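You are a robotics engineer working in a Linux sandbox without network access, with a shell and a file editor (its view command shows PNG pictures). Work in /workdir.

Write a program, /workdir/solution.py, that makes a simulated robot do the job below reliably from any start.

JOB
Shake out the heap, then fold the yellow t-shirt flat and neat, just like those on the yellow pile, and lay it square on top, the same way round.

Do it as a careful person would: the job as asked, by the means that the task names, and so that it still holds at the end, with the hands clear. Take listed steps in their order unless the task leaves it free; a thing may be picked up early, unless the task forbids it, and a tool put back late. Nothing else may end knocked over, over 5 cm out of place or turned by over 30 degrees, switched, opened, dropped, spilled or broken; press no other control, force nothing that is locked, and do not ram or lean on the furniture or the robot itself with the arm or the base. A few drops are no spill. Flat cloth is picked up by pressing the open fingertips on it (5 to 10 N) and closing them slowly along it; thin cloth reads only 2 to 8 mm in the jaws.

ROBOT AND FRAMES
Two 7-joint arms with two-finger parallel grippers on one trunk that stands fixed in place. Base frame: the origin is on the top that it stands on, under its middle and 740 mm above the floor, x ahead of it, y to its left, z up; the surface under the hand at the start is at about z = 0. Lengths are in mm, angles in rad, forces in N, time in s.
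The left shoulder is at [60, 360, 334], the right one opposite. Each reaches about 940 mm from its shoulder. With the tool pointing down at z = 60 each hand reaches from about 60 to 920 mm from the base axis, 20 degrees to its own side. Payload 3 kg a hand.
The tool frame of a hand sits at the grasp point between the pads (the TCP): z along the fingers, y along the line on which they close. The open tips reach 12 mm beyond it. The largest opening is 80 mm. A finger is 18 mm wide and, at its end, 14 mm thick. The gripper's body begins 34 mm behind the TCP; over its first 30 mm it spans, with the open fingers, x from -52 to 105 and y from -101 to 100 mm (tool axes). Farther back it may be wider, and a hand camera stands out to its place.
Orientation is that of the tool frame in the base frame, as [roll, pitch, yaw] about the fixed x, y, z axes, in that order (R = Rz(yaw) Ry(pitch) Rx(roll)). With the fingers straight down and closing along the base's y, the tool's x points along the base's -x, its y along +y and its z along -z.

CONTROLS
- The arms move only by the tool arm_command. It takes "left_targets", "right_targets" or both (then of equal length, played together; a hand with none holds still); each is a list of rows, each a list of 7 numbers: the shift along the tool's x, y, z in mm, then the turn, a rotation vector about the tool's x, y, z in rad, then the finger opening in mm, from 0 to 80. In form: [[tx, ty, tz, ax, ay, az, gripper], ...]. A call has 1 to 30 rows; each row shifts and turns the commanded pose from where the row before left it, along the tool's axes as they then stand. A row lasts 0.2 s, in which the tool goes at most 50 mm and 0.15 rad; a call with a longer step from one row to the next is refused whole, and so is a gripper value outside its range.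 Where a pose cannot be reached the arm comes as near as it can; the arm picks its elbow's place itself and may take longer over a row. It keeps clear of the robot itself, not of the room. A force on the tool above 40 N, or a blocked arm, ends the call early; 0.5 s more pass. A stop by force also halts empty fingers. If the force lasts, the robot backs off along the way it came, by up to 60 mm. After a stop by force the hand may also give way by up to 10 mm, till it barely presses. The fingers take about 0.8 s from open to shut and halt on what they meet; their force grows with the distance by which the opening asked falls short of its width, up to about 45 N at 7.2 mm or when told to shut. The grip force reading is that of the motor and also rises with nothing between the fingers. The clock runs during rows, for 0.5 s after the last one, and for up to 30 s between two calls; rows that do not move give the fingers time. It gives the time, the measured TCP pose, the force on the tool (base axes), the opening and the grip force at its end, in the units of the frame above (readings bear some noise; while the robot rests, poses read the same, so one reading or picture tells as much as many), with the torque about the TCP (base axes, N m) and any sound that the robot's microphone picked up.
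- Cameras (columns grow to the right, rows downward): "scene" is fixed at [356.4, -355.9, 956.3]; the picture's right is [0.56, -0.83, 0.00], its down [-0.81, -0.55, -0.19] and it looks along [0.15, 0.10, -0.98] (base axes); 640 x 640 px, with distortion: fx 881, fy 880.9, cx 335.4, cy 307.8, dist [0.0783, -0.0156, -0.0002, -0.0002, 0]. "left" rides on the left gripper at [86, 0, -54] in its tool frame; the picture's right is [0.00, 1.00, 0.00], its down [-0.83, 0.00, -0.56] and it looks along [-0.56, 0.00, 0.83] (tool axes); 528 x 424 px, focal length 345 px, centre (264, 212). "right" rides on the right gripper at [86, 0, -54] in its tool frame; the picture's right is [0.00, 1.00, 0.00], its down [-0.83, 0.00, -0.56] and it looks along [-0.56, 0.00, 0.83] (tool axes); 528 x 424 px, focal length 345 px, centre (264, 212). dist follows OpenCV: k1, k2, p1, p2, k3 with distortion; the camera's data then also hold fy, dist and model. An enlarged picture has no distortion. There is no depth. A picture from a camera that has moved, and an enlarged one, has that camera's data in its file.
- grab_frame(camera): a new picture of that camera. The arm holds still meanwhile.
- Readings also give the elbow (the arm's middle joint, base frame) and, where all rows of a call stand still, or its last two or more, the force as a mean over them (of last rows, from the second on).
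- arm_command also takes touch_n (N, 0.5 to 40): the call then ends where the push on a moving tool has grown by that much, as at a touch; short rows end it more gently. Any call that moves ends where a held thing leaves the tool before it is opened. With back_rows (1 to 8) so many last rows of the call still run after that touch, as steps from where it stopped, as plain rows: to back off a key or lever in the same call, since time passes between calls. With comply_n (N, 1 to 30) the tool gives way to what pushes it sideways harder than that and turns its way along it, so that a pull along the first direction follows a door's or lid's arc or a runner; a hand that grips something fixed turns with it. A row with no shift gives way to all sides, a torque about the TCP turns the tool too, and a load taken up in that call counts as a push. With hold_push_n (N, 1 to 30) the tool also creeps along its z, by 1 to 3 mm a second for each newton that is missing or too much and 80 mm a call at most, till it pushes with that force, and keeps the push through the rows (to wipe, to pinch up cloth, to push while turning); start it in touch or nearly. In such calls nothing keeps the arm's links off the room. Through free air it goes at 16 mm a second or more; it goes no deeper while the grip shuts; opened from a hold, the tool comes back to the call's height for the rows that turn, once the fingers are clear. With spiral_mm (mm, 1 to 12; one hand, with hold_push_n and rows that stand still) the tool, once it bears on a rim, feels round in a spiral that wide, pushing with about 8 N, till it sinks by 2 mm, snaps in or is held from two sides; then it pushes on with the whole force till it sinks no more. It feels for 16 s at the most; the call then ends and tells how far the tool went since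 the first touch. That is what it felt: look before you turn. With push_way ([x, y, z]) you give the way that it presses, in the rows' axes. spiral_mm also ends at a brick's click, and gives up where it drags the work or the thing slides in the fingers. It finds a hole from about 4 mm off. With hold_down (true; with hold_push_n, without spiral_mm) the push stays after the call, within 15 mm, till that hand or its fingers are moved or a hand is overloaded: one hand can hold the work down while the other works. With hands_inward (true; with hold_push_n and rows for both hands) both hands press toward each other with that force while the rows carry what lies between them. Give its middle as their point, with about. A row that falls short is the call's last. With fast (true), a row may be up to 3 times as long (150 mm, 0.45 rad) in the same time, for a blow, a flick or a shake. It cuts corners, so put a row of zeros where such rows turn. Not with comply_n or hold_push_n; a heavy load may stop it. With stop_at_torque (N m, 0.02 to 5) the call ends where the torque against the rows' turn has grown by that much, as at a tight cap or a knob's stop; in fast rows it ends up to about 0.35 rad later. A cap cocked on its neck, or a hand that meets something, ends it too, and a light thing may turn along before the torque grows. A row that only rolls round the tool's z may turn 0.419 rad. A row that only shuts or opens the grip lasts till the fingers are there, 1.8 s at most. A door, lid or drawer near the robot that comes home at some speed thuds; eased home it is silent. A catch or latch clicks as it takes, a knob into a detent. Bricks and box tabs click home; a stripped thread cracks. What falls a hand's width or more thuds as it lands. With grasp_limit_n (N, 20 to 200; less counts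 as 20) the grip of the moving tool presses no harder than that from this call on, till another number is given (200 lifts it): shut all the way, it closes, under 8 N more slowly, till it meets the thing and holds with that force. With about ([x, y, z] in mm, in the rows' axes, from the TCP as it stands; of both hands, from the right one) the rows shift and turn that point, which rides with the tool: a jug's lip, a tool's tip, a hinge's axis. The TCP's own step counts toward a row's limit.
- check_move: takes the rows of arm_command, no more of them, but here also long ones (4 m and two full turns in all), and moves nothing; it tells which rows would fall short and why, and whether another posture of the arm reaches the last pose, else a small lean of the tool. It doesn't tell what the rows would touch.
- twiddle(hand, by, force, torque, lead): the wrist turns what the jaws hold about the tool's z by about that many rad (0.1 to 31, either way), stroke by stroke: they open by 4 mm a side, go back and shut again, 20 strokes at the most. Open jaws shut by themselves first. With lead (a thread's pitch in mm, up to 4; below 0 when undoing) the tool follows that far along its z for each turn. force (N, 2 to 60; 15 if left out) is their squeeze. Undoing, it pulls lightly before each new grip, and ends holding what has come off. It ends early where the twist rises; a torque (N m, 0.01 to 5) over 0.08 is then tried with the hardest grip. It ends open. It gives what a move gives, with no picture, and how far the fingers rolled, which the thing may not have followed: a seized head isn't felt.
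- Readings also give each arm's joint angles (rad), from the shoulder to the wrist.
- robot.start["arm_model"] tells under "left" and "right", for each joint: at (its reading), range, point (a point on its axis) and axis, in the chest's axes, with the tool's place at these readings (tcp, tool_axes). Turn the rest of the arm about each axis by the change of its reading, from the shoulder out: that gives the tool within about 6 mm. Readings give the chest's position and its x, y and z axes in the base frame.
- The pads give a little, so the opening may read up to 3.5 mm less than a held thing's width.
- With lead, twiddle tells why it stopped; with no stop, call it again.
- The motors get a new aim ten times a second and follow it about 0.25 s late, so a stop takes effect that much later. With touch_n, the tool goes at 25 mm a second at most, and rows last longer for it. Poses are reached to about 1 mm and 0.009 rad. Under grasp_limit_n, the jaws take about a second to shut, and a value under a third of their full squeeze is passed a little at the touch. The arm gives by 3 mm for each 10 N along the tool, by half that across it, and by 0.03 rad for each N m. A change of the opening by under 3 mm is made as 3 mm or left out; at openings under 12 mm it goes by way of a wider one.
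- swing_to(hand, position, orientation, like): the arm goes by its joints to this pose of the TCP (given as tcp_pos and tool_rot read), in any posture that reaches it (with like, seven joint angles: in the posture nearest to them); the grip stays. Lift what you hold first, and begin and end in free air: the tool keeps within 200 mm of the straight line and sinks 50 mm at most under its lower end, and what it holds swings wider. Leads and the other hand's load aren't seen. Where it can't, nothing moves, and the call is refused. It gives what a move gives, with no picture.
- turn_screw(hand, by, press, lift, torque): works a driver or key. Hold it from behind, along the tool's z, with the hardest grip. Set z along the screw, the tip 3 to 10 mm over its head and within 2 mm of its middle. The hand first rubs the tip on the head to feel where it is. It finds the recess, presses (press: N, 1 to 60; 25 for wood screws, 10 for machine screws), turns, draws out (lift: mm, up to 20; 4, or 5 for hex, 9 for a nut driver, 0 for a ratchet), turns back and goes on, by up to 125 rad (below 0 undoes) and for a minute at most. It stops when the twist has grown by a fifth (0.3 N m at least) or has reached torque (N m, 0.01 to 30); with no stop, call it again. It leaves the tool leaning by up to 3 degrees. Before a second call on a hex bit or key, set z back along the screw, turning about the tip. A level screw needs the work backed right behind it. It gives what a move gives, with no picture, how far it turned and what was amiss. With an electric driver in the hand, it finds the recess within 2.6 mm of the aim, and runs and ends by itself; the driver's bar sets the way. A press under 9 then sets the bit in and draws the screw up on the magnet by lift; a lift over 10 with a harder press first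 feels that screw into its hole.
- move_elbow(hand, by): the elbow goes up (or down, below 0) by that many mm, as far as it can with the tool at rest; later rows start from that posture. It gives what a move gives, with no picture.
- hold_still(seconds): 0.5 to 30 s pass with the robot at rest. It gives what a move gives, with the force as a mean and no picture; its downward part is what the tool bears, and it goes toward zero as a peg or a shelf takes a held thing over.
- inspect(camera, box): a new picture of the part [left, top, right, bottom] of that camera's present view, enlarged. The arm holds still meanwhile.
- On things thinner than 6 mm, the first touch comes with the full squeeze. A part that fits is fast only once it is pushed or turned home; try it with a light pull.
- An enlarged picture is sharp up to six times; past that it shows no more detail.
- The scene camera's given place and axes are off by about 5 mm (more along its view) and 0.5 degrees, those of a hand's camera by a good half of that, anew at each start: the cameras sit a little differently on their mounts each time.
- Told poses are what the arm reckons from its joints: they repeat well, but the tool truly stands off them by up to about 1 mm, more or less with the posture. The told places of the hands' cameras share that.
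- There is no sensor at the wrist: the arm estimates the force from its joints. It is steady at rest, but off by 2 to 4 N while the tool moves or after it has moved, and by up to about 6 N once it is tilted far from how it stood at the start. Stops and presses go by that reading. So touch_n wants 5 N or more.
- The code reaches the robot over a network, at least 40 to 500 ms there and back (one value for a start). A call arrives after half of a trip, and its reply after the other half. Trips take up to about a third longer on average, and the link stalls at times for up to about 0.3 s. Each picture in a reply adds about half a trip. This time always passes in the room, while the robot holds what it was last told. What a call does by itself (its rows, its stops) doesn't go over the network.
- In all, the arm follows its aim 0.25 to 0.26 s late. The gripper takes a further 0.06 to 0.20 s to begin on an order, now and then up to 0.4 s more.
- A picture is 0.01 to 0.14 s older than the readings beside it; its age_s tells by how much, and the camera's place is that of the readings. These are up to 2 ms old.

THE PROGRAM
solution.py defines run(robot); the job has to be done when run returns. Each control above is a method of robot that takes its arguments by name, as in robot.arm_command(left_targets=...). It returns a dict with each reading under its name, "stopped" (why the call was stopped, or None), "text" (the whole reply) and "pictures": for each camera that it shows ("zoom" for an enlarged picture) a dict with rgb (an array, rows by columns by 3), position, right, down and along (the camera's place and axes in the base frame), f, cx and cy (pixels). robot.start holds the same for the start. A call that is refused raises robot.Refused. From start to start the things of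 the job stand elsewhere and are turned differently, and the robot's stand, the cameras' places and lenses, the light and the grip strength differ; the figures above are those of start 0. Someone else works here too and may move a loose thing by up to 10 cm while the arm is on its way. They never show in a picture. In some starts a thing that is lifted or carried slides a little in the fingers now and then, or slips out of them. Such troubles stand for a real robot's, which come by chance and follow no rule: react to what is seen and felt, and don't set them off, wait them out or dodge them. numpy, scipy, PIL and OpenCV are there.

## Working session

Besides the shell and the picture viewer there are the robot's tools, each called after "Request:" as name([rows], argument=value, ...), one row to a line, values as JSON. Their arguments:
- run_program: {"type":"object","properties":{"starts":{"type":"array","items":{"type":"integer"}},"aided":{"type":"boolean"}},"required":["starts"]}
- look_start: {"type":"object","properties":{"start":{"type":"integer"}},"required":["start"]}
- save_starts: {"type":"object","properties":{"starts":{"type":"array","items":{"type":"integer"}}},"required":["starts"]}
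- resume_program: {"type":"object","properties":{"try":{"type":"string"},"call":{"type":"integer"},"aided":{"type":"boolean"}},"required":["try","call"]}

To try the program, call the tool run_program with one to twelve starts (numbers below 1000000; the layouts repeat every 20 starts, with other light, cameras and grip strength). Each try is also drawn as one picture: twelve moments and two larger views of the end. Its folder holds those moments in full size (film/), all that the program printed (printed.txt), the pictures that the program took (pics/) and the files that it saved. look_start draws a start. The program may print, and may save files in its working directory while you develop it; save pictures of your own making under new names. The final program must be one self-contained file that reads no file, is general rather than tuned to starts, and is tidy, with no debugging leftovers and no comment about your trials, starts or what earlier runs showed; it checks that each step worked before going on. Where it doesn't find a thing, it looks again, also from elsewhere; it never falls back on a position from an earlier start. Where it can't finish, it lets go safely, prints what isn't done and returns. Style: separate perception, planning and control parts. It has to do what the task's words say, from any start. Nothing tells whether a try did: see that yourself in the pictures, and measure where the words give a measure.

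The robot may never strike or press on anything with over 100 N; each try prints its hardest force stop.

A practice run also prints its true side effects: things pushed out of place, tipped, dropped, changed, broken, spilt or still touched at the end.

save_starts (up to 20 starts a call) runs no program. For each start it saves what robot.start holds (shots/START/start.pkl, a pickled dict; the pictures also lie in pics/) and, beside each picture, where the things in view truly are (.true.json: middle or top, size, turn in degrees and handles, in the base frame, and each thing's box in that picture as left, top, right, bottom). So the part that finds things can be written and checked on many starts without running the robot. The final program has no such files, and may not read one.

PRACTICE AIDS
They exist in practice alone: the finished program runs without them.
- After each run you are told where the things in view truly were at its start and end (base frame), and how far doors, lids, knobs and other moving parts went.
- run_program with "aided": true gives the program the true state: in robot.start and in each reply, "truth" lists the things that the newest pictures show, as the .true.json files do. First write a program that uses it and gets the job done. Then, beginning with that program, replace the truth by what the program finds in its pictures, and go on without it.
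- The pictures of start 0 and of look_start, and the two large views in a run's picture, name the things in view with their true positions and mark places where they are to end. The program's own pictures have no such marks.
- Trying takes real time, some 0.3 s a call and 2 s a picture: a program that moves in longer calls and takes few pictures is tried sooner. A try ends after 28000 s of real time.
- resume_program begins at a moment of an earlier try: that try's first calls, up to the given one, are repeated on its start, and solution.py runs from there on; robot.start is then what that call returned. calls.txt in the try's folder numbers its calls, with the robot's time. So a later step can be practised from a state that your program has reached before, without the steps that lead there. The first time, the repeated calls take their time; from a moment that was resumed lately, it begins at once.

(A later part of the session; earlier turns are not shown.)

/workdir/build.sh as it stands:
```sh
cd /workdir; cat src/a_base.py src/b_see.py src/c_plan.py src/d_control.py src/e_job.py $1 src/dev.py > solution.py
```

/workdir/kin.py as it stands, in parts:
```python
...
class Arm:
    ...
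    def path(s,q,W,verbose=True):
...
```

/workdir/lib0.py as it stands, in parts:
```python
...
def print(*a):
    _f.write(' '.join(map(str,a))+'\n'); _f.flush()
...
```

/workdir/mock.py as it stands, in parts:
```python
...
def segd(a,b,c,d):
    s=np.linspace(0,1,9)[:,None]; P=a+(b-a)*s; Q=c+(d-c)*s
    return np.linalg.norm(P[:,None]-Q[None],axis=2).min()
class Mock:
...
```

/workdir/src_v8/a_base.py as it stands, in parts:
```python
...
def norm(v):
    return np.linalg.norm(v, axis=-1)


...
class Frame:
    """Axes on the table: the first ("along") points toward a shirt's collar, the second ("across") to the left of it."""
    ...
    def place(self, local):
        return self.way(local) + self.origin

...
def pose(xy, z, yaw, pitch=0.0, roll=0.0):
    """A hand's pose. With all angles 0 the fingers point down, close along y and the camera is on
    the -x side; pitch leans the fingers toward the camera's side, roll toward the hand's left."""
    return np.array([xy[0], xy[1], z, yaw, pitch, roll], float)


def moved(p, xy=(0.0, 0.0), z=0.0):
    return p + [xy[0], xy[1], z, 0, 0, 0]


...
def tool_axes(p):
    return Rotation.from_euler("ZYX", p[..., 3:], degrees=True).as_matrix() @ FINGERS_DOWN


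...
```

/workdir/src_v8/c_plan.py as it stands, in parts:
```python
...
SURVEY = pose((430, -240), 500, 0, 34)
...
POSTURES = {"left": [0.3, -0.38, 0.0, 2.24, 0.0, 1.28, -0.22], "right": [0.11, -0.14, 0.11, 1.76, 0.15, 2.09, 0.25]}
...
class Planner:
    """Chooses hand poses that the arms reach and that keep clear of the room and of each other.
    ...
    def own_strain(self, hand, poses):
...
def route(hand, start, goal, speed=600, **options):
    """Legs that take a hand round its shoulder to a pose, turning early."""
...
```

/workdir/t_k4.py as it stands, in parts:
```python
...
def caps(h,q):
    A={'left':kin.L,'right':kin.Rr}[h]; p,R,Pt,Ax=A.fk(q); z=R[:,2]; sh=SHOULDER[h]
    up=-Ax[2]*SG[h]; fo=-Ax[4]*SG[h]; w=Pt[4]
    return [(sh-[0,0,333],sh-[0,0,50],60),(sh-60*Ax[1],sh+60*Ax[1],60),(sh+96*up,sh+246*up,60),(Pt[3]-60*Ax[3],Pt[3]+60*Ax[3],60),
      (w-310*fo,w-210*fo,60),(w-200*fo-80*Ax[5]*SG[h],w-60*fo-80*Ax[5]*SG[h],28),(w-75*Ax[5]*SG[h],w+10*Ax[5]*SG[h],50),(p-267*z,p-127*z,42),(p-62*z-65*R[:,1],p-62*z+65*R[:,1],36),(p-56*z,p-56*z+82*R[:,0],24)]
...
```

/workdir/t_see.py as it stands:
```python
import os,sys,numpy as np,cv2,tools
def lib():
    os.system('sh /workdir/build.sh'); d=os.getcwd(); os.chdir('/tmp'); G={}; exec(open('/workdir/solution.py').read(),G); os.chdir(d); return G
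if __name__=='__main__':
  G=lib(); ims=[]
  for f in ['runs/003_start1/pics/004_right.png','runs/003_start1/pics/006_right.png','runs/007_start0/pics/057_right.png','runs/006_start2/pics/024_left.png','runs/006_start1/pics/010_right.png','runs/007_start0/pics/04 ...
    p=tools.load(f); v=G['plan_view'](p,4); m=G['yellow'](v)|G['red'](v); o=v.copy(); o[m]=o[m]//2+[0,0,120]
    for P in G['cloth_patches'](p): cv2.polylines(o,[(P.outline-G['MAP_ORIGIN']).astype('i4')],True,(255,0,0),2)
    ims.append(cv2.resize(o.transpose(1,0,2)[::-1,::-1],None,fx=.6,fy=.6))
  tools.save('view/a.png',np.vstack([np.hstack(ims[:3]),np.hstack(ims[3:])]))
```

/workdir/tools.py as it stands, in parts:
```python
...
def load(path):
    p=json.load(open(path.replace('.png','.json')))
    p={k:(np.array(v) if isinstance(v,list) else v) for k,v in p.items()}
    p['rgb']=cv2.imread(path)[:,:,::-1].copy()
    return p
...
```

```bash
cd /workdir; cat t_stage.py; cat kin.py | head -80; cat mock.py; ls runs | tail -15; python3 - <<'E'
import json,glob
for s in range(20):
    T=json.load(open(glob.glob(f'shots/{s}/pics/*scene*.true.json')[0]))
    T=T['things'] if isinstance(T,dict) else T
    if s==0:
        for t in T: print(t)
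    print(s,[(t['name'],t.get('middle') or t.get('top'),t.get('turn')) for t in T if 'fold' in t['name'] or 'pile' in t['name']])
E
```

```text
import numpy as np,sys
from t_see import lib
G=lib(); G['note']=lambda *a:None; globals().update({k:v for k,v in G.items() if not k.startswith('__')})
Pl=Planner()
for hd in (-12,0,12,24):
  print('heading',hd,'  (rows: y of the middle; cols: x) max of own-left / own-right / pair')
  xs=range(290,391,20); print('     ',*['%14d'%x for x in xs])
  for y in range(-540,-419,20):
    out=[]
    for x in xs:
        T=Frame(Frame((x,y),hd).place((-113,0)),hd); L=225
        st=laying(L-18,15)
        l=np.array([pose(T.place((b+18,75)),70+r,hd-90,-22) for b,r in st]); r=np.array([pose(T.place((b+18,-75)),70+r,hd-90,22) for b,r in st])
        a,la=Pl.own_strain('left',l); b,lb=Pl.own_strain('right',r)
        out.append('%4.1f %4.1f %4.1f'%(a.max(),b.max(),Pl.pair_strain(la,lb).max()))
    print('%5d'%y,*[' '+o for o in out])
import pickle,numpy as np
from scipy.spatial.transform import Rotation as Rot
from lib0 import tool,Rz,Ry,Rx,DOWN
S=pickle.load(open('/workdir/shots/0/start.pkl','rb'))
def rod(a,t):
    K=np.array([[0,-a[2],a[1]],[a[2],0,-a[0]],[-a[1],a[0],0]])
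    return np.eye(3)+np.sin(t)*K+(1-np.cos(t))*K@K
class Arm:
    def __init__(s,h):
        m=S['arm_model'][h]; s.q0=np.array(m['at']); s.lim=np.array(m['range'])
        s.pt=np.array(m['point'])+[0,0,333.8]; s.ax=np.array(m['axis']); s.ax/=np.linalg.norm(s.ax,axis=1)[:,None]
        s.tcp=np.array(m['tcp'])+[0,0,333.8]; s.R=np.array(m['tool_axes']).T
    def fk(s,q):
        R=np.eye(3);t=np.zeros(3);P=[];A=[]
        for i in range(7):
            P.append(R@s.pt[i]+t);A.append(R@s.ax[i])
            r=rod(s.ax[i],q[i]-s.q0[i]); t=t+R@(s.pt[i]-r@s.pt[i]); R=R@r
        return R@s.tcp+t,R@s.R,np.array(P),np.array(A)
    def ik(s,p,R,q,it=40,rest=None):
        q=np.array(q,float)
        for k in range(it):
            pc,Rc,P,A=s.fk(q)
            e=np.r_[(p-pc)/300,Rot.from_matrix(R@Rc.T).as_rotvec()]
            if np.linalg.norm(e)<1e-3 and k>2: break
            J=np.vstack([np.cross(A,pc-P).T/300,A.T])
            Ji=J.T@np.linalg.inv(J@J.T+1e-3*np.eye(6))
            mid=s.lim.mean(1);half=(s.lim[:,1]-s.lim[:,0])/2
            g=-0.3*((q-mid)/half)**9; g[2]-=0.03*q[2]
            dq=Ji@e+(np.eye(7)-Ji@J)@g*(k<it-10)
            dq*=min(1,0.3/np.abs(dq).max())
            q=np.clip(q+dq,s.lim[:,0],s.lim[:,1])
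        return q,np.linalg.norm(e[:3])*300,np.linalg.norm(e[3:])
    def path(s,q,W,verbose=True):
        for p,R in W:
            p=np.array(p,float);p0,R0,_,_=s.fk(q);rv=Rot.from_matrix(R0.T@R).as_rotvec()
            n=int(max(np.linalg.norm(p-p0)/45,np.linalg.norm(rv)/.14))+1;worst=0;mm=9
            for i in range(1,n+1):
                q,ep,er=s.ik(p0+(p-p0)*i/n,R0@Rot.from_rotvec(rv*i/n).as_matrix(),q,20); worst=max(worst,ep,er*300)
                mm=min(mm,np.minimum(q-s.lim[:,0],s.lim[:,1]-q).min())
            if verbose: print(p,'err %.0f margin %.2f'%(worst,mm),q.round(2),'elbow',s.fk(q)[2][3].round(),'wrist',s.fk(q)[2][4].round())
        return q
L=Arm('left');Rr=Arm('right')
if __name__=='__main__':
    print(L.fk([0.934, -0.972, -0.593, 2.618, 0.145, 1.051, -1.143])[0], '[379.9, 200.2, 449.5]')
    print(Rr.fk([-0.834, -1.115, 1.21, 3.03, 1.157, 1.161, -0.719])[0],'[324.7, -349.4, 167.6]')
    L.path(L.q0,[([420,-50,400],tool(-45)),([315,-345,200],tool(-60)),([315,-345,10],tool(-60)),([340,-200,620],tool(-60,-20)),([340,-200,720],tool(-60,-70))])
    Rr.path(Rr.q0,[([400,-600,400],tool(0)),([400,-450,400],tool(90,-60)),([350,-200,380],tool(90,-90)),([350,-200,720],tool(60,-70)),([350,-200,150],tool(70,-70))])
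"""Kinematics-only stand-in for the robot, to check paths offline."""
import numpy as np,kin,copy
from scipy.spatial.transform import Rotation as Rot
def segd(a,b,c,d):
    s=np.linspace(0,1,9)[:,None]; P=a+(b-a)*s; Q=c+(d-c)*s
    return np.linalg.norm(P[:,None]-Q[None],axis=2).min()
class Mock:
    class Refused(Exception): pass
    def __init__(s,pics=None,verbose=True):
        s.A={'left':kin.L,'right':kin.Rr}; s.q={h:a.q0.copy() for h,a in s.A.items()}; s.w={h:80. for h in s.A}; s.t=0
        s.cmd={h:s.A[h].fk(s.q[h])[:2] for h in s.A}; s.start=s.read(); s.pics=pics; s.verbose=verbose; s.bad=0
    def read(s):
        r={'t':s.t,'stopped':None,'text':''}
        for h in s.A:
            p,R,_,_=s.A[h].fk(s.q[h]); r[h+'_tcp_pos']=p.tolist(); r[h+'_tool_rot']=Rot.from_matrix(R).as_euler('xyz').tolist()
            r[h+'_gripper_width']=max(s.w[h],5.); r[h+'_ft_force']=[0,0,8]; r[h+'_joint angles']=s.q[h].tolist(); r[h+'_elbow']=s.A[h].fk(s.q[h])[2][3].tolist()
        return r
    def caps(s,h):
        p,R,P,_=s.A[h].fk(s.q[h]); z=R[:,2]
        return [(P[0]*[1,1,0],P[0],80),(P[0],P[3],75),(P[3],P[4],55),(P[4],p-207*z,48),(p-230*z,p-100*z,45),(p-66*z-70*R[:,1],p-66*z+70*R[:,1],34),(p-60*z,p-60*z+85*R[:,0],25)]
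    def arm_command(s,left_targets=None,right_targets=None,fast=False,**kw):
        T={h:t for h,t in(('left',left_targets),('right',right_targets)) if t}; n=len(next(iter(T.values()))); assert n<=30
        err={h:0 for h in T}; mar={h:(9,0) for h in T}; gap=(1e9,); own={h:1e9 for h in T}; jump=0
        for i in range(n):
            for h in T:
                r=T[h][i]; k=3 if fast else 1
                assert np.linalg.norm(r[:3])<=50*k and np.linalg.norm(r[3:6])<=.15*k and 0<=r[6]<=80,r
                p,R=s.cmd[h]; p=p+R@r[:3]; R=R@Rot.from_rotvec(r[3:6]).as_matrix(); s.cmd[h]=(p,R); s.w[h]=r[6]
                q0=s.q[h]; s.q[h],ep,er=s.A[h].ik(p,R,s.q[h],25); err[h]=max(err[h],ep,er*200); jump=max(jump,np.abs(s.q[h]-q0).max())
                m=np.minimum(s.q[h]-s.A[h].lim[:,0],s.A[h].lim[:,1]-s.q[h]); mar[h]=min(mar[h],(round(m.min(),2),int(m.argmin())+1))
                C=s.caps(h); own[h]=min(own[h],min(segd(a[0],a[1],b[0],b[1])-a[2]-b[2] for a in C[:2] for b in C[4:]))
            Cl,Cr=s.caps('left'),s.caps('right')
            gap=min(gap,min((round(segd(a[0],a[1],b[0],b[1])-a[2]-b[2]),i,ia,ib) for ia,a in enumerate(Cl) for ib,b in enumerate(Cr)))
        s.t+=n*.2+.5
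        flag=max(err.values())>3 or min(m[0] for m in mar.values())<0.05 or gap[0]<12 or min(own.values())<20
        s.bad+=flag
        if s.verbose or flag: print('BAD ' if flag else '    ','t=%.1f'%s.t,n,{h[0]:(s.cmd[h][0].round().astype(int).tolist(),'err %.0f'%err[h],'mar %.2f j%d'%mar[h],'own %.0f'%own[h],'q3 %.1f'%s.q[h][2]) for h in T},'gap',gap,'jump %.2f'%jump)
        return s.read()
    def grab_frame(s,camera): return {'pictures':{camera:None}}
    def swing_to(s,hand,position,orientation,like):
        R=Rot.from_euler('xyz',orientation).as_matrix(); q,ep,er=s.A[hand].ik(np.array(position),R,like,60)
        print('   SWING',hand,s.q[hand].round(2),'->',q.round(2)); s.q[hand]=q; s.cmd[hand]=(np.array(position),R); s.t+=2
        return s.read()
026_start42
027_start42
028_start42
029_start52
029_start53
029_start54
029_start55
029_start56
029_start57
029_start58
029_start59
029_start60
029_start61
029_start62
029_start63
{'name': 'yellow t-shirt', 'centre': [333.0, -354.0, 35.0], 'corners': [[214.0, -361.0, 11.0], [305.0, -461.0, 2.0], [426.0, -356.0, 7.0], [342.0, -251.0, 7.0]], 'top_z': 117.0, 'own_corners': [[377.0, -362.0, 1.0], [327.0, -382.0, 2.0], [218.0, -364.0, 1.0], [373.0, -297.0, 1.0]], 'lies_open': 0.18, 'neck': [304.0, -354.0, 56.0], 'box': [246, 398, 409, 610]}
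{'name': 'caddy leaflet', 'centre': [624.0, 35.0, 133.0], 'size': [420.0, 193.0, 265.0], 'yaw': -90.0, 'tilt': 0, 'foot_top_z': [0.0, 265.0], 'box': [-5, -33, 383, 252]}
{'name': 'checked cloth', 'centre': [545.0, -604.0, 18.0], 'corners': [[454.0, -569.0, 37.0], [600.0, -737.0, 6.0], [635.0, -626.0, 21.0], [499.0, -525.0, 8.0]], 'top_z': 49.0, 'own_corners': [[558.0, -573.0, 1.0], [454.0, -569.0, 37.0], [487.0, -541.0, 25.0], [600.0, -737.0, 6.0]], 'lies_open': 0.3, 'box': [541, 386, 674, 533]}
0 []
1 [('folded yellow t-shirt', None, None), ('folded yellow t-shirt', None, None)]
2 [('folded yellow t-shirt', None, None), ('folded yellow t-shirt', None, None)]
3 [('folded yellow t-shirt', None, None), ('folded yellow t-shirt', None, None)]
4 []
5 [('folded yellow t-shirt', None, None), ('folded yellow t-shirt', None, None)]
6 [('folded yellow t-shirt', None, None), ('folded yellow t-shirt', None, None)]
7 []
8 []
9 [('folded yellow t-shirt', None, None), ('folded yellow t-shirt', None, None)]
10 []
11 [('folded yellow t-shirt', None, None), ('folded yellow t-shirt', None, None)]
12 [('folded yellow t-shirt', None, None), ('folded yellow t-shirt', None, None)]
13 [('folded yellow t-shirt', None, None), ('folded yellow t-shirt', None, None)]
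14 [('folded yellow t-shirt', None, None), ('folded yellow t-shirt', None, None)]
15 []
16 [('folded yellow t-shirt', None, None), ('folded yellow t-shirt', None, None)]
17 []
18 []
19 [('folded yellow t-shirt', None, None), ('folded yellow t-shirt', None, None)]
```

View /workdir/start0/pics/000_scene.png

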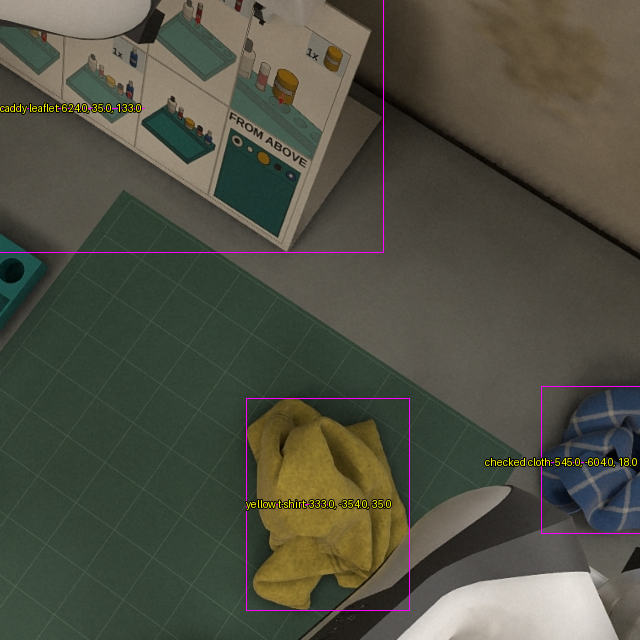

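```bash
cd /workdir; ls runs/029_start55 runs/029_start55/film; ls runs/029_start55/pics | head -20; python3 - <<'E'
import json,glob
for s in range(20):
    out=[]
    for f in sorted(glob.glob(f'shots/{s}/pics/*.true.json')):
        T=json.load(open(f)); T=T['things'] if isinstance(T,dict) else T
        for t in T:
            if 'folded' in t['name']:
                k=(tuple(t['centre']),t['yaw'],tuple(t['size']))
                if k not in out: out.append(k)
    print(s,out)
E
grep -h "^pile" runs/029*/log.txt | head -40
```

```text
runs/029_start55:
calls.txt
film
film.png
log.txt
pics
printed.txt
solution.py

runs/029_start55/film:
00_0s.png
01_31s.png
02_64s.png
03_96s.png
04_122s.png
05_158s.png
06_201s.png
07_258s.png
08_328s.png
09_414s.png
10_522s.png
11_644s.png
000_left.json
000_left.png
000_right.json
000_right.png
000_scene.json
000_scene.png
006_right.json
006_right.png
008_right.json
008_right.png
021_right.json
021_right.png
035_right.json
035_right.png
046_right.json
046_right.png
059_right.json
059_right.png
074_right.json
074_right.png
0 []
1 [((241.0, -606.0, 31.0), -86.0, (189.0, 229.0, 21.0)), ((254.0, -600.0, 10.0), -89.0, (189.0, 229.0, 21.0))]
2 [((252.0, -580.0, 31.0), -83.0, (189.0, 229.0, 21.0)), ((264.0, -570.0, 10.0), -86.0, (189.0, 229.0, 21.0))]
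3 [((220.0, -592.0, 31.0), -90.0, (189.0, 229.0, 21.0)), ((230.0, -589.0, 10.0), -92.0, (189.0, 229.0, 21.0))]
4 []
5 [((251.0, -597.0, 31.0), -90.0, (189.0, 229.0, 21.0)), ((261.0, -594.0, 10.0), -93.0, (189.0, 229.0, 21.0))]
6 [((220.0, -582.0, 31.0), -87.0, (189.0, 229.0, 21.0)), ((231.0, -576.0, 10.0), -89.0, (189.0, 229.0, 21.0))]
7 []
8 []
9 [((219.0, -573.0, 31.0), -98.0, (189.0, 229.0, 21.0)), ((229.0, -576.0, 10.0), -101.0, (189.0, 229.0, 21.0))]
10 []
11 [((230.0, -600.0, 31.0), -94.0, (189.0, 229.0, 21.0)), ((240.0, -600.0, 10.0), -96.0, (189.0, 229.0, 21.0))]
12 [((181.0, -586.0, 31.0), -78.0, (189.0, 229.0, 21.0)), ((191.0, -574.0, 10.0), -80.0, (189.0, 229.0, 21.0))]
13 [((181.0, -582.0, 31.0), -84.0, (189.0, 229.0, 21.0)), ((192.0, -573.0, 10.0), -86.0, (189.0, 229.0, 21.0))]
14 [((102.0, -556.0, 31.0), -87.0, (189.0, 229.0, 21.0)), ((114.0, -550.0, 10.0), -89.0, (189.0, 229.0, 21.0))]
15 []
16 [((115.0, -586.0, 31.0), -82.0, (189.0, 229.0, 21.0)), ((126.0, -576.0, 10.0), -84.0, (189.0, 229.0, 21.0))]
17 []
18 []
19 [((124.0, -587.0, 31.0), -95.0, (189.0, 229.0, 21.0)), ((134.0, -589.0, 10.0), -97.0, (189.0, 229.0, 21.0))]
pile [[[184 -583] 12.32 0.96]]
pile [[[183 -583] 12.30 0.96]]
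pile [[[183 -583] 12.52 0.96]]
pile [[[183 -583] 12.33 0.96]]
pile [[[183 -583] 12.36 0.96]]
pile [[[178 -584] 6.56 0.96]]
pile [[[178 -584] 6.32 0.96]]
pile []
pile []
pile [[[109 -556] 3.47 0.95]]
pile [[[109 -556] 3.25 0.95]]
pile [[[109 -556] 3.42 0.95]]
pile [[[159 -599] -3.82 0.96]]
pile [[[159 -599] -3.71 0.96]]
pile []
pile []
pile [[[159 -599] -3.86 0.96]]
pile [[[116 -587] 8.49 0.95]]
pile [[[116 -587] 8.40 0.95]]
pile [[[116 -587] 8.45 0.95]]
pile [[[116 -587] 8.44 0.95]]
pile [[[104 -566] -3.56 0.95]]
pile [[[104 -566] -3.90 0.95]]
pile [[[104 -566] -3.48 0.96]]
pile [[[116 -588] -6.15 0.95]]
pile [[[116 -588] -5.98 0.95]]
pile [[[116 -588] -5.90 0.95]]
pile [[[116 -588] -5.79 0.95]]
pile [[[128 -586] -4.73 0.95]]
pile [[[128 -586] -4.62 0.96]]
pile []
pile []
pile [[[129 -586] -4.73 0.96]]
pile [[[189 -585] -6.40 0.96]]
pile [[[189 -585] -6.53 0.96]]
pile [[[241 -602] 4.29 0.95]]
pile [[[240 -603] 4.61 0.95]]
pile [[[250 -579] 6.91 0.96]]
pile [[[249 -579] 7.28 0.96]]
pile [[[249 -579] 7.20 0.96]]
```

View /workdir/runs/029_start55/film.png

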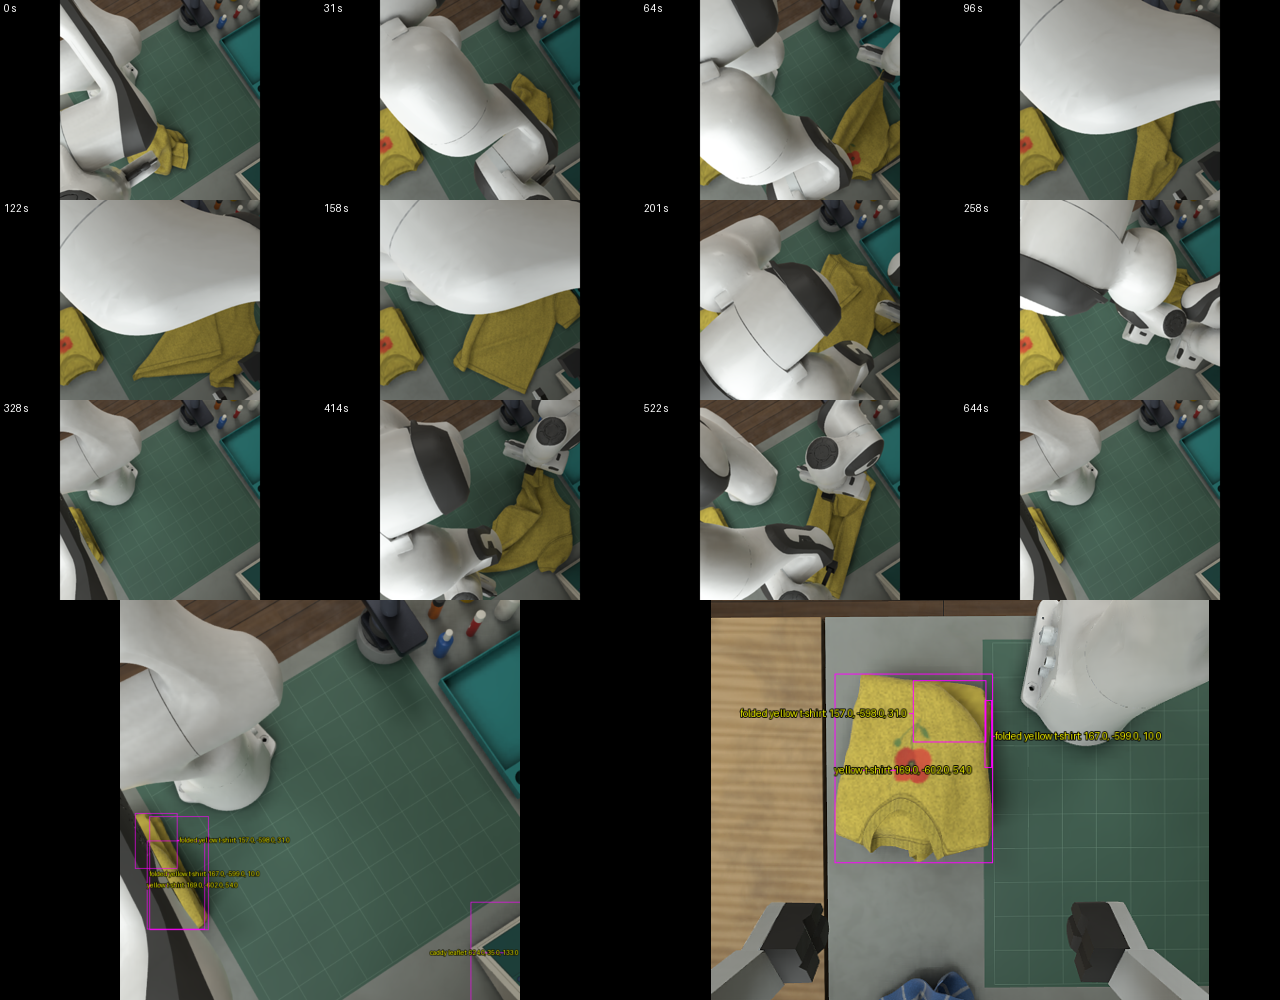

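View /workdir/runs/029_start54/pics/006_right.png

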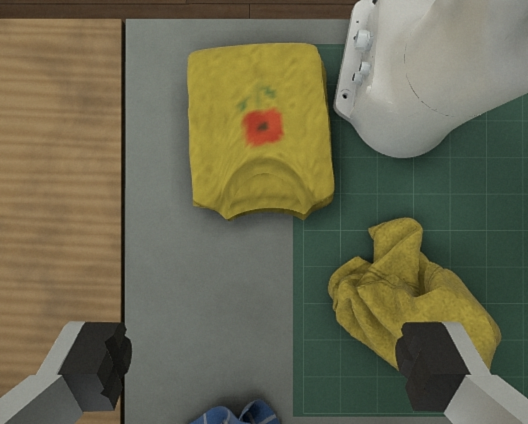

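```bash
cd /workdir; cat > t_piles.py <<'E'
import glob,re,json
P={}
for f in sorted(glob.glob('runs/*/log.txt')):
    s=int(re.search(r'start(\d+)',f).group(1))%20
    for l in open(f):
        m=re.match(r'pile \[\[\[(-?[\d.]+) (-?[\d.]+)\] (-?[\d.]+)',l)
        if m and s not in P: P[s]=tuple(float(x) for x in m.groups()); break
json.dump(P,open('x/piles.json','w'))
for s in sorted(P): print(s,P[s])
E
python3 t_piles.py; cat t_see.py | head -20; cat t_x.py; cat t_mock.py; cat x/fin.py | head -40; cat ed.py
python3 - <<'E'
import sys; sys.path.insert(0,'/workdir')
import kin
print(kin.Rr.lim)
E
```

```text
0 (186.0, -583.0, -6.33)
1 (235.0, -604.0, 4.45)
2 (249.0, -578.0, 6.57)
3 (216.0, -596.0, 0.2)
4 (110.0, -559.0, 12.01)
5 (248.0, -593.0, -0.3)
6 (218.0, -580.0, 3.26)
7 (187.0, -580.0, -10.04)
8 (110.0, -585.0, 3.19)
9 (214.0, -571.0, -8.49)
10 (138.0, -581.0, -0.37)
11 (226.0, -594.0, -3.43)
12 (182.0, -586.0, 12.38)
13 (180.0, -577.0, 6.41)
14 (101.0, -553.0, 3.39)
15 (158.0, -597.0, -3.97)
16 (117.0, -588.0, 8.35)
17 (103.0, -566.0, -4.19)
18 (123.0, -586.0, -5.81)
19 (127.0, -590.0, -4.77)
import os,sys,numpy as np,cv2,tools
def lib():
    os.system('sh /workdir/build.sh'); d=os.getcwd(); os.chdir('/tmp'); G={}; exec(open('/workdir/solution.py').read(),G); os.chdir(d); return G
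if __name__=='__main__':
  G=lib(); ims=[]
  for f in ['runs/003_start1/pics/004_right.png','runs/003_start1/pics/006_right.png','runs/007_start0/pics/057_right.png','runs/006_start2/pics/024_left.png','runs/006_start1/pics/010_right.png','runs/007_start0/pics/041_right.png']:
    p=tools.load(f); v=G['plan_view'](p,4); m=G['yellow'](v)|G['red'](v); o=v.copy(); o[m]=o[m]//2+[0,0,120]
    for P in G['cloth_patches'](p): cv2.polylines(o,[(P.outline-G['MAP_ORIGIN']).astype('i4')],True,(255,0,0),2)
    ims.append(cv2.resize(o.transpose(1,0,2)[::-1,::-1],None,fx=.6,fy=.6))
  tools.save('view/a.png',np.vstack([np.hstack(ims[:3]),np.hstack(ims[3:])]))
import numpy as np,cv2,mock,os,sys,time
os.system('sh build.sh '+sys.argv[1]); os.chdir('/tmp')
G={}; exec(open('/workdir/solution.py').read(),G)
def patch(poly,fl=None):
    m=np.zeros((980,880),'u1'); cv2.fillPoly(m,[(np.array(poly)-G['MAP_ORIGIN']).astype('i4')],1)
    c=cv2.findContours(m,cv2.RETR_EXTERNAL,cv2.CHAIN_APPROX_NONE)[0][0]; P=G['Patch'](c,np.zeros((980,880,3),'u1')); P.prints=lambda least=0:[fl] if fl else []; return P
G['Pile'].hides=lambda *a:None; F=G['Frame']; T=G['TURNED']; R=np.array([(-1,-1),(1,-1),(1,1),(-1,1)])/2
P=G['Pile']((247,-580),7); P.hides=lambda *a:None; G['find_pile']=lambda p:P; S=F((309,-192),127); w=174
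s=dict(S=patch(S.place(R*(430,w))),P=patch(S.place(R*(220,w+5)+[105,0])),T=patch(T.place(R*(228,190)+[113,0]),T),X=patch(P.place(R*(228,190)+[7,0]),P),N=None)
it=iter(sys.argv[2]); G['cloth_patches']=lambda *a,**k:[x for x in [s[next(it)]] if x]
G['note']=lambda *a:print(' '.join(G['_f'](x) for x in a)) if a[0] in('SETBACK','carry plan','grips','stereo') or (a[0]=='  plan' and max(a[3])>0.9) else None
M=mock.Mock(verbose=False); M.start['left_tcp_pos']=M.start['left_tcp_pos']; G['_run'](M); print(M.t)
import numpy as np,cv2,mock,os,sys,time
os.system('sh build.sh'); os.chdir('/tmp')
G={}; exec(open('/workdir/solution.py').read(),G)
def patch(poly,fl=None):
    m=np.zeros((980,880),'u1'); cv2.fillPoly(m,[(np.array(poly)-G['MAP_ORIGIN']).astype('i4')],1)
    c=cv2.findContours(m,cv2.RETR_EXTERNAL,cv2.CHAIN_APPROX_NONE)[0][0]; P=G['Patch'](c,np.zeros((980,880,3),'u1')); P.prints=lambda least=0:[fl] if fl else []; return P
F=G['Frame']; L=G['LAY']; C=np.array([(0,-150),(255,-152),(242,-192),(331,-247),(406,-93),(427,-50),(414,0),(427,50),(406,93),(0,93)]); T=G['TURNED']
C[-1]=(0,85); side=L.place(np.minimum(C,[999,95])); strip=L.place([(0,-85),(406,-96),(427,-50),(414,0),(427,50),(406,96),(0,85)]); pack=L.place(np.clip(C,[205,-93],[999,93]))
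D=F((0,0),66); D.origin=np.array([367,-448])-D.place((0,-150))
diag=D.place([(0,-150),(255,-152),(242,-192),(331,-247),(427,-50),(414,0),(427,50),(331,247)])
R=np.array([(-113,-93),(113,-93),(113,93),(-113,93)])
for pc,hd in (((250,-575),7),((102,-553),11),((103,-566),-4),((190,-576),-10))[:int(sys.argv[1])]:
  P=G['Pile'](pc,hd); P.hides=lambda *a:None; G['find_pile']=lambda p:P; off=F(P.place((25,10)),hd+3)
  seq=[patch(x) for x in ([(214,-361),(305,-461),(426,-356),(342,-251)],[(572,-446),(380,-100),(270,-20),(200,-100)],diag,side)]+[patch(side,T)]*0+[patch(strip),patch(pack),patch(T.place(R+[113,0]),F(T.place((113,0)),T.angle)),None,patch(off.place(R),off),patch(T.place(R+[113,0]),F(T.place((113,0)),T.angle)),None,patch(P.place(R),P)]
  seq.insert(3,patch(side,T))
  it=iter(seq); G['cloth_patches']=lambda *a,**k:[x for x in [next(it)] if x]
  G['note']=lambda *a:print(' '.join(G['_f'](x) for x in a)) if len(sys.argv)>2 or a[0] in('SETBACK','carry plan','far fold','half fold','grips') or (a[0]=='  plan' and max(a[3])>0.85) else None
  t=time.time(); M=mock.Mock(verbose=len(sys.argv)>2); G['_run'](M); print('time',M.t,time.time()-t)

def run(robot):
    job = Job(robot); H=job.hands
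    V1,V2=PILE_VIEWS[0],moved(PILE_VIEWS[0],(90,0))
    pats=job.planner.pats
    def looking(*a):
        H.view_from(V1); H.view_from(V2); note('stereo')
        return pats(*a)
    job.planner.pats=looking
    job.stack()
    H.view_from(V1); H.view_from(V2); note('stereo')
    job.stackings=5
    job.inspect()
def edit(p,*pairs):
    s=open(p).read()
    for a,b in pairs:
        assert s.count(a)==1,(p,a,s.count(a))
        s=s.replace(a,b)
    open(p,'w').write(s)
def between(p,a,b,new):
    s=open(p).read(); i=s.index(a); j=s.index(b,i); open(p,'w').write(s[:i]+new+s[j:])
[[-2.86234  2.86234]
 [-1.72788  1.72788]
 [-2.86234  2.86234]
 [ 0.10472  3.03687]
 [-2.86234  2.86234]
 [-0.57596  3.12414]
 [-3.64774  2.07694]]
```

```bash
cd /workdir; cat > t_push.py <<'E'
import numpy as np,json,kin,mock
from t_see import lib
G=lib(); G['note']=lambda *a:None; globals().update({k:v for k,v in G.items() if not k.startswith('__')})
Pl=Planner(); P=json.load(open('x/piles.json'))
def follow(poses):
    q=np.array(POSTURES['right']); worst=0; mar=9; j=0; own=1e9
    M=mock.Mock(verbose=False)
    legs=[l['right'] for l in route('right',SURVEY,moved(poses[0],z=280))]
    prev=SURVEY
    for k,p in enumerate(legs+list(poses)):
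        n=int(max(norm(p[:3]-prev[:3])/40,norm(p[3:]-prev[3:])/10))+1
        for i in range(1,n+1):
            pp=prev+(p-prev)*i/n
            q,ep,er=kin.Rr.ik(pp[:3],tool_axes(pp),q,25)
            if k>3 or (k==3 and i==n):
                worst=max(worst,ep,er*200); m=np.minimum(q-kin.Rr.lim[:,0],kin.Rr.lim[:,1]-q)
                if m.min()<mar: mar=m.min(); j=m.argmin()+1
                M.q['right']=q; C=M.caps('right'); own=min(own,min(mock.segd(a[0],a[1],b[0],b[1])-a[2]-b[2] for a in C[:2] for b in C[4:]))
        prev=p
    return worst,mar,j,own,q[2]
if __name__=='__main__':
  for s in ('14','17','4','8','10','13'):
    x,y,hd=P[s]; print(s,P[s])
    for yaw,pitch,roll,off in ((0,-22,0,0),(0,-22,0,-30),(0,-22,6,-30),(0,-22,-6,-30),(-180,25,0,-20),(-180,35,0,-20),(-180,42,0,-20)):
        poses=[]
        for sh in np.linspace(0,1,7):
            F=Frame((x-20+sh*(300-x+20),y+sh*(-575-y)),hd*(1-sh)+sh*3)
            poses.append(pose(F.place((-114-14,off)),20,F.angle+yaw,pitch,roll))
        st=Pl.own_strain('right',np.array(poses))[0]
        print('   ',(yaw,pitch,roll,off),'err %.0f mar %.2f j%d own %.0f q3 %.1f'%follow(poses),st.max(0).round(1),st[:,0].round(1))
E
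python3 t_push.py
```

```text
14 [101.0, -553.0, 3.39]
    (0, -22, 0, 0) err 0 mar 0.05 j4 own 31 q3 -2.2 [1. 0. 0.] [0.8 1.  1.  1.  0.9 0.9 0.7]
    (0, -22, 0, -30) err 0 mar 0.12 j4 own 60 q3 -2.2 [0.6 0.  0. ] [0.4 0.5 0.6 0.5 0.4 0.3 0.1]
    (0, -22, 6, -30) err 0 mar 0.15 j4 own 68 q3 -2.1 [0.6 0.  0.2] [0.3 0.5 0.6 0.6 0.4 0.3 0. ]
    (0, -22, -6, -30) err 0 mar 0.10 j4 own 54 q3 -2.2 [0.7 0.  0.2] [0.4 0.5 0.6 0.6 0.7 0.7 0.5]
    (-180, 25, 0, -20) err 0 mar 0.10 j4 own 51 q3 0.0 [0.7 0.  0. ] [0.4 0.6 0.7 0.7 0.6 0.4 0.3]
    (-180, 35, 0, -20) err 0 mar 0.13 j4 own 53 q3 -0.0 [0.5 0.  0. ] [0.  0.2 0.4 0.5 0.5 0.4 0.3]
    (-180, 42, 0, -20) err 0 mar 0.15 j4 own 54 q3 -0.0 [0.3 0.  0.1] [0.  0.  0.1 0.2 0.3 0.3 0.2]
17 [103.0, -566.0, -4.19]
    (0, -22, 0, 0) err 0 mar 0.04 j4 own 27 q3 -2.2 [1. 0. 0.] [0.9 1.  1.  1.  0.9 0.9 0.7]
    (0, -22, 0, -30) err 0 mar 0.11 j4 own 56 q3 -2.2 [0.6 0.  0. ] [0.4 0.6 0.6 0.6 0.5 0.3 0.1]
    (0, -22, 6, -30) err 0 mar 0.14 j4 own 64 q3 -2.1 [0.6 0.  0.2] [0.4 0.6 0.6 0.6 0.5 0.3 0. ]
    (0, -22, -6, -30) err 0 mar 0.09 j4 own 50 q3 -2.2 [0.8 0.  0.2] [0.4 0.5 0.6 0.7 0.8 0.7 0.5]
    (-180, 25, 0, -20) err 0 mar 0.10 j4 own 47 q3 0.2 [0.7 0.  0. ] [0.5 0.7 0.7 0.7 0.6 0.5 0.3]
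    (-180, 35, 0, -20) err 0 mar 0.12 j4 own 49 q3 0.0 [0.6 0.  0. ] [0.1 0.3 0.5 0.6 0.5 0.4 0.3]
    (-180, 42, 0, -20) err 0 mar 0.14 j4 own 50 q3 0.0 [0.4 0.  0.1] [0.  0.  0.2 0.3 0.4 0.3 0.2]
4 [110.0, -559.0, 12.01]
    (0, -22, 0, 0) err 0 mar 0.08 j4 own 42 q3 -2.2 [0.8 0.  0. ] [0.5 0.7 0.8 0.8 0.8 0.7 0.7]
    (0, -22, 0, -30) err 0 mar 0.15 j4 own 72 q3 -2.2 [0.4 0.  0. ] [0.1 0.3 0.4 0.4 0.3 0.2 0.1]
    (0, -22, 6, -30) err 0 mar 0.17 j4 own 80 q3 -2.2 [0.4 0.  0.2] [0.  0.2 0.3 0.4 0.3 0.2 0. ]
    (0, -22, -6, -30) err 0 mar 0.13 j4 own 66 q3 -2.2 [0.5 0.  0.2] [0.1 0.2 0.3 0.4 0.5 0.5 0.5]
    (-180, 25, 0, -20) err 0 mar 0.13 j4 own 63 q3 0.0 [0.5 0.  0. ] [0.1 0.3 0.4 0.5 0.4 0.3 0.3]
    (-180, 35, 0, -20) err 0 mar 0.15 j4 own 64 q3 -0.0 [0.3 0.  0. ] [0.  0.  0.1 0.2 0.3 0.3 0.3]
    (-180, 42, 0, -20) err 0 mar 0.17 j4 own 65 q3 -0.0 [0.2 0.  0.1] [0.  0.  0.  0.  0.1 0.2 0.2]
8 [110.0, -585.0, 3.19]
    (0, -22, 0, 0) err 0 mar 0.08 j4 own 43 q3 -2.2 [0.8 0.  0. ] [0.4 0.6 0.7 0.7 0.7 0.8 0.7]
    (0, -22, 0, -30) err 0 mar 0.15 j4 own 73 q3 -2.2 [0.3 0.  0. ] [0.  0.2 0.3 0.3 0.3 0.2 0.1]
    (0, -22, 6, -30) err 0 mar 0.17 j4 own 81 q3 -2.2 [0.3 0.  0.2] [0.  0.1 0.2 0.3 0.3 0.2 0. ]
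    (0, -22, -6, -30) err 0 mar 0.14 j4 own 67 q3 -2.2 [0.6 0.  0.2] [0.  0.1 0.3 0.3 0.5 0.6 0.5]
    (-180, 25, 0, -20) err 0 mar 0.14 j4 own 63 q3 0.1 [0.4 0.  0. ] [0.  0.2 0.4 0.4 0.4 0.3 0.3]
    (-180, 35, 0, -20) err 0 mar 0.15 j4 own 64 q3 0.0 [0.3 0.  0. ] [0.  0.  0.1 0.2 0.3 0.3 0.3]
    (-180, 42, 0, -20) err 0 mar 0.17 j4 own 64 q3 -0.0 [0.2 0.  0.1] [0.  0.  0.  0.  0.1 0.2 0.2]
10 [138.0, -581.0, -0.37]
    (0, -22, 0, 0) err 0 mar 0.06 j4 own 38 q3 -2.2 [0.8 0.  0. ] [0.7 0.8 0.8 0.8 0.8 0.8 0.7]
    (0, -22, 0, -30) err 0 mar 0.14 j4 own 68 q3 -2.2 [0.4 0.  0. ] [0.3 0.4 0.4 0.4 0.3 0.2 0.1]
    (0, -22, 6, -30) err 0 mar 0.16 j4 own 75 q3 -2.2 [0.4 0.  0.2] [0.2 0.4 0.4 0.4 0.3 0.2 0. ]
    (0, -22, -6, -30) err 0 mar 0.12 j4 own 61 q3 -2.2 [0.6 0.  0.2] [0.3 0.4 0.4 0.5 0.6 0.6 0.5]
    (-180, 25, 0, -20) err 0 mar 0.12 j4 own 58 q3 0.2 [0.5 0.  0. ] [0.4 0.5 0.5 0.5 0.5 0.4 0.3]
    (-180, 35, 0, -20) err 0 mar 0.14 j4 own 59 q3 0.0 [0.4 0.  0. ] [0.  0.2 0.3 0.4 0.4 0.3 0.3]
    (-180, 42, 0, -20) err 0 mar 0.16 j4 own 59 q3 -0.0 [0.2 0.  0.1] [0.  0.  0.1 0.2 0.2 0.2 0.2]
13 [180.0, -577.0, 6.41]
    (0, -22, 0, 0) err 0 mar 0.08 j4 own 45 q3 -2.2 [0.7 0.  0. ] [0.7 0.7 0.7 0.7 0.7 0.7 0.7]
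    (0, -22, 0, -30) err 0 mar 0.16 j4 own 75 q3 -2.2 [0.3 0.  0. ] [0.2 0.3 0.3 0.2 0.2 0.2 0.1]
    (0, -22, 6, -30) err 0 mar 0.16 j4 own 83 q3 -2.2 [0.3 0.  0.2] [0.2 0.3 0.3 0.3 0.2 0.1 0. ]
    (0, -22, -6, -30) err 0 mar 0.13 j4 own 69 q3 -2.2 [0.5 0.  0.2] [0.2 0.3 0.3 0.4 0.5 0.5 0.5]
    (-180, 25, 0, -20) err 0 mar 0.14 j4 own 65 q3 0.2 [0.4 0.  0. ] [0.3 0.4 0.4 0.4 0.4 0.3 0.3]
    (-180, 35, 0, -20) err 0 mar 0.15 j4 own 66 q3 -0.0 [0.3 0.  0. ] [0.  0.1 0.2 0.3 0.3 0.3 0.3]
    (-180, 42, 0, -20) err 0 mar 0.17 j4 own 66 q3 -0.0 [0.2 0.  0.1] [0.  0.  0.  0.1 0.1 0.2 0.2]
```

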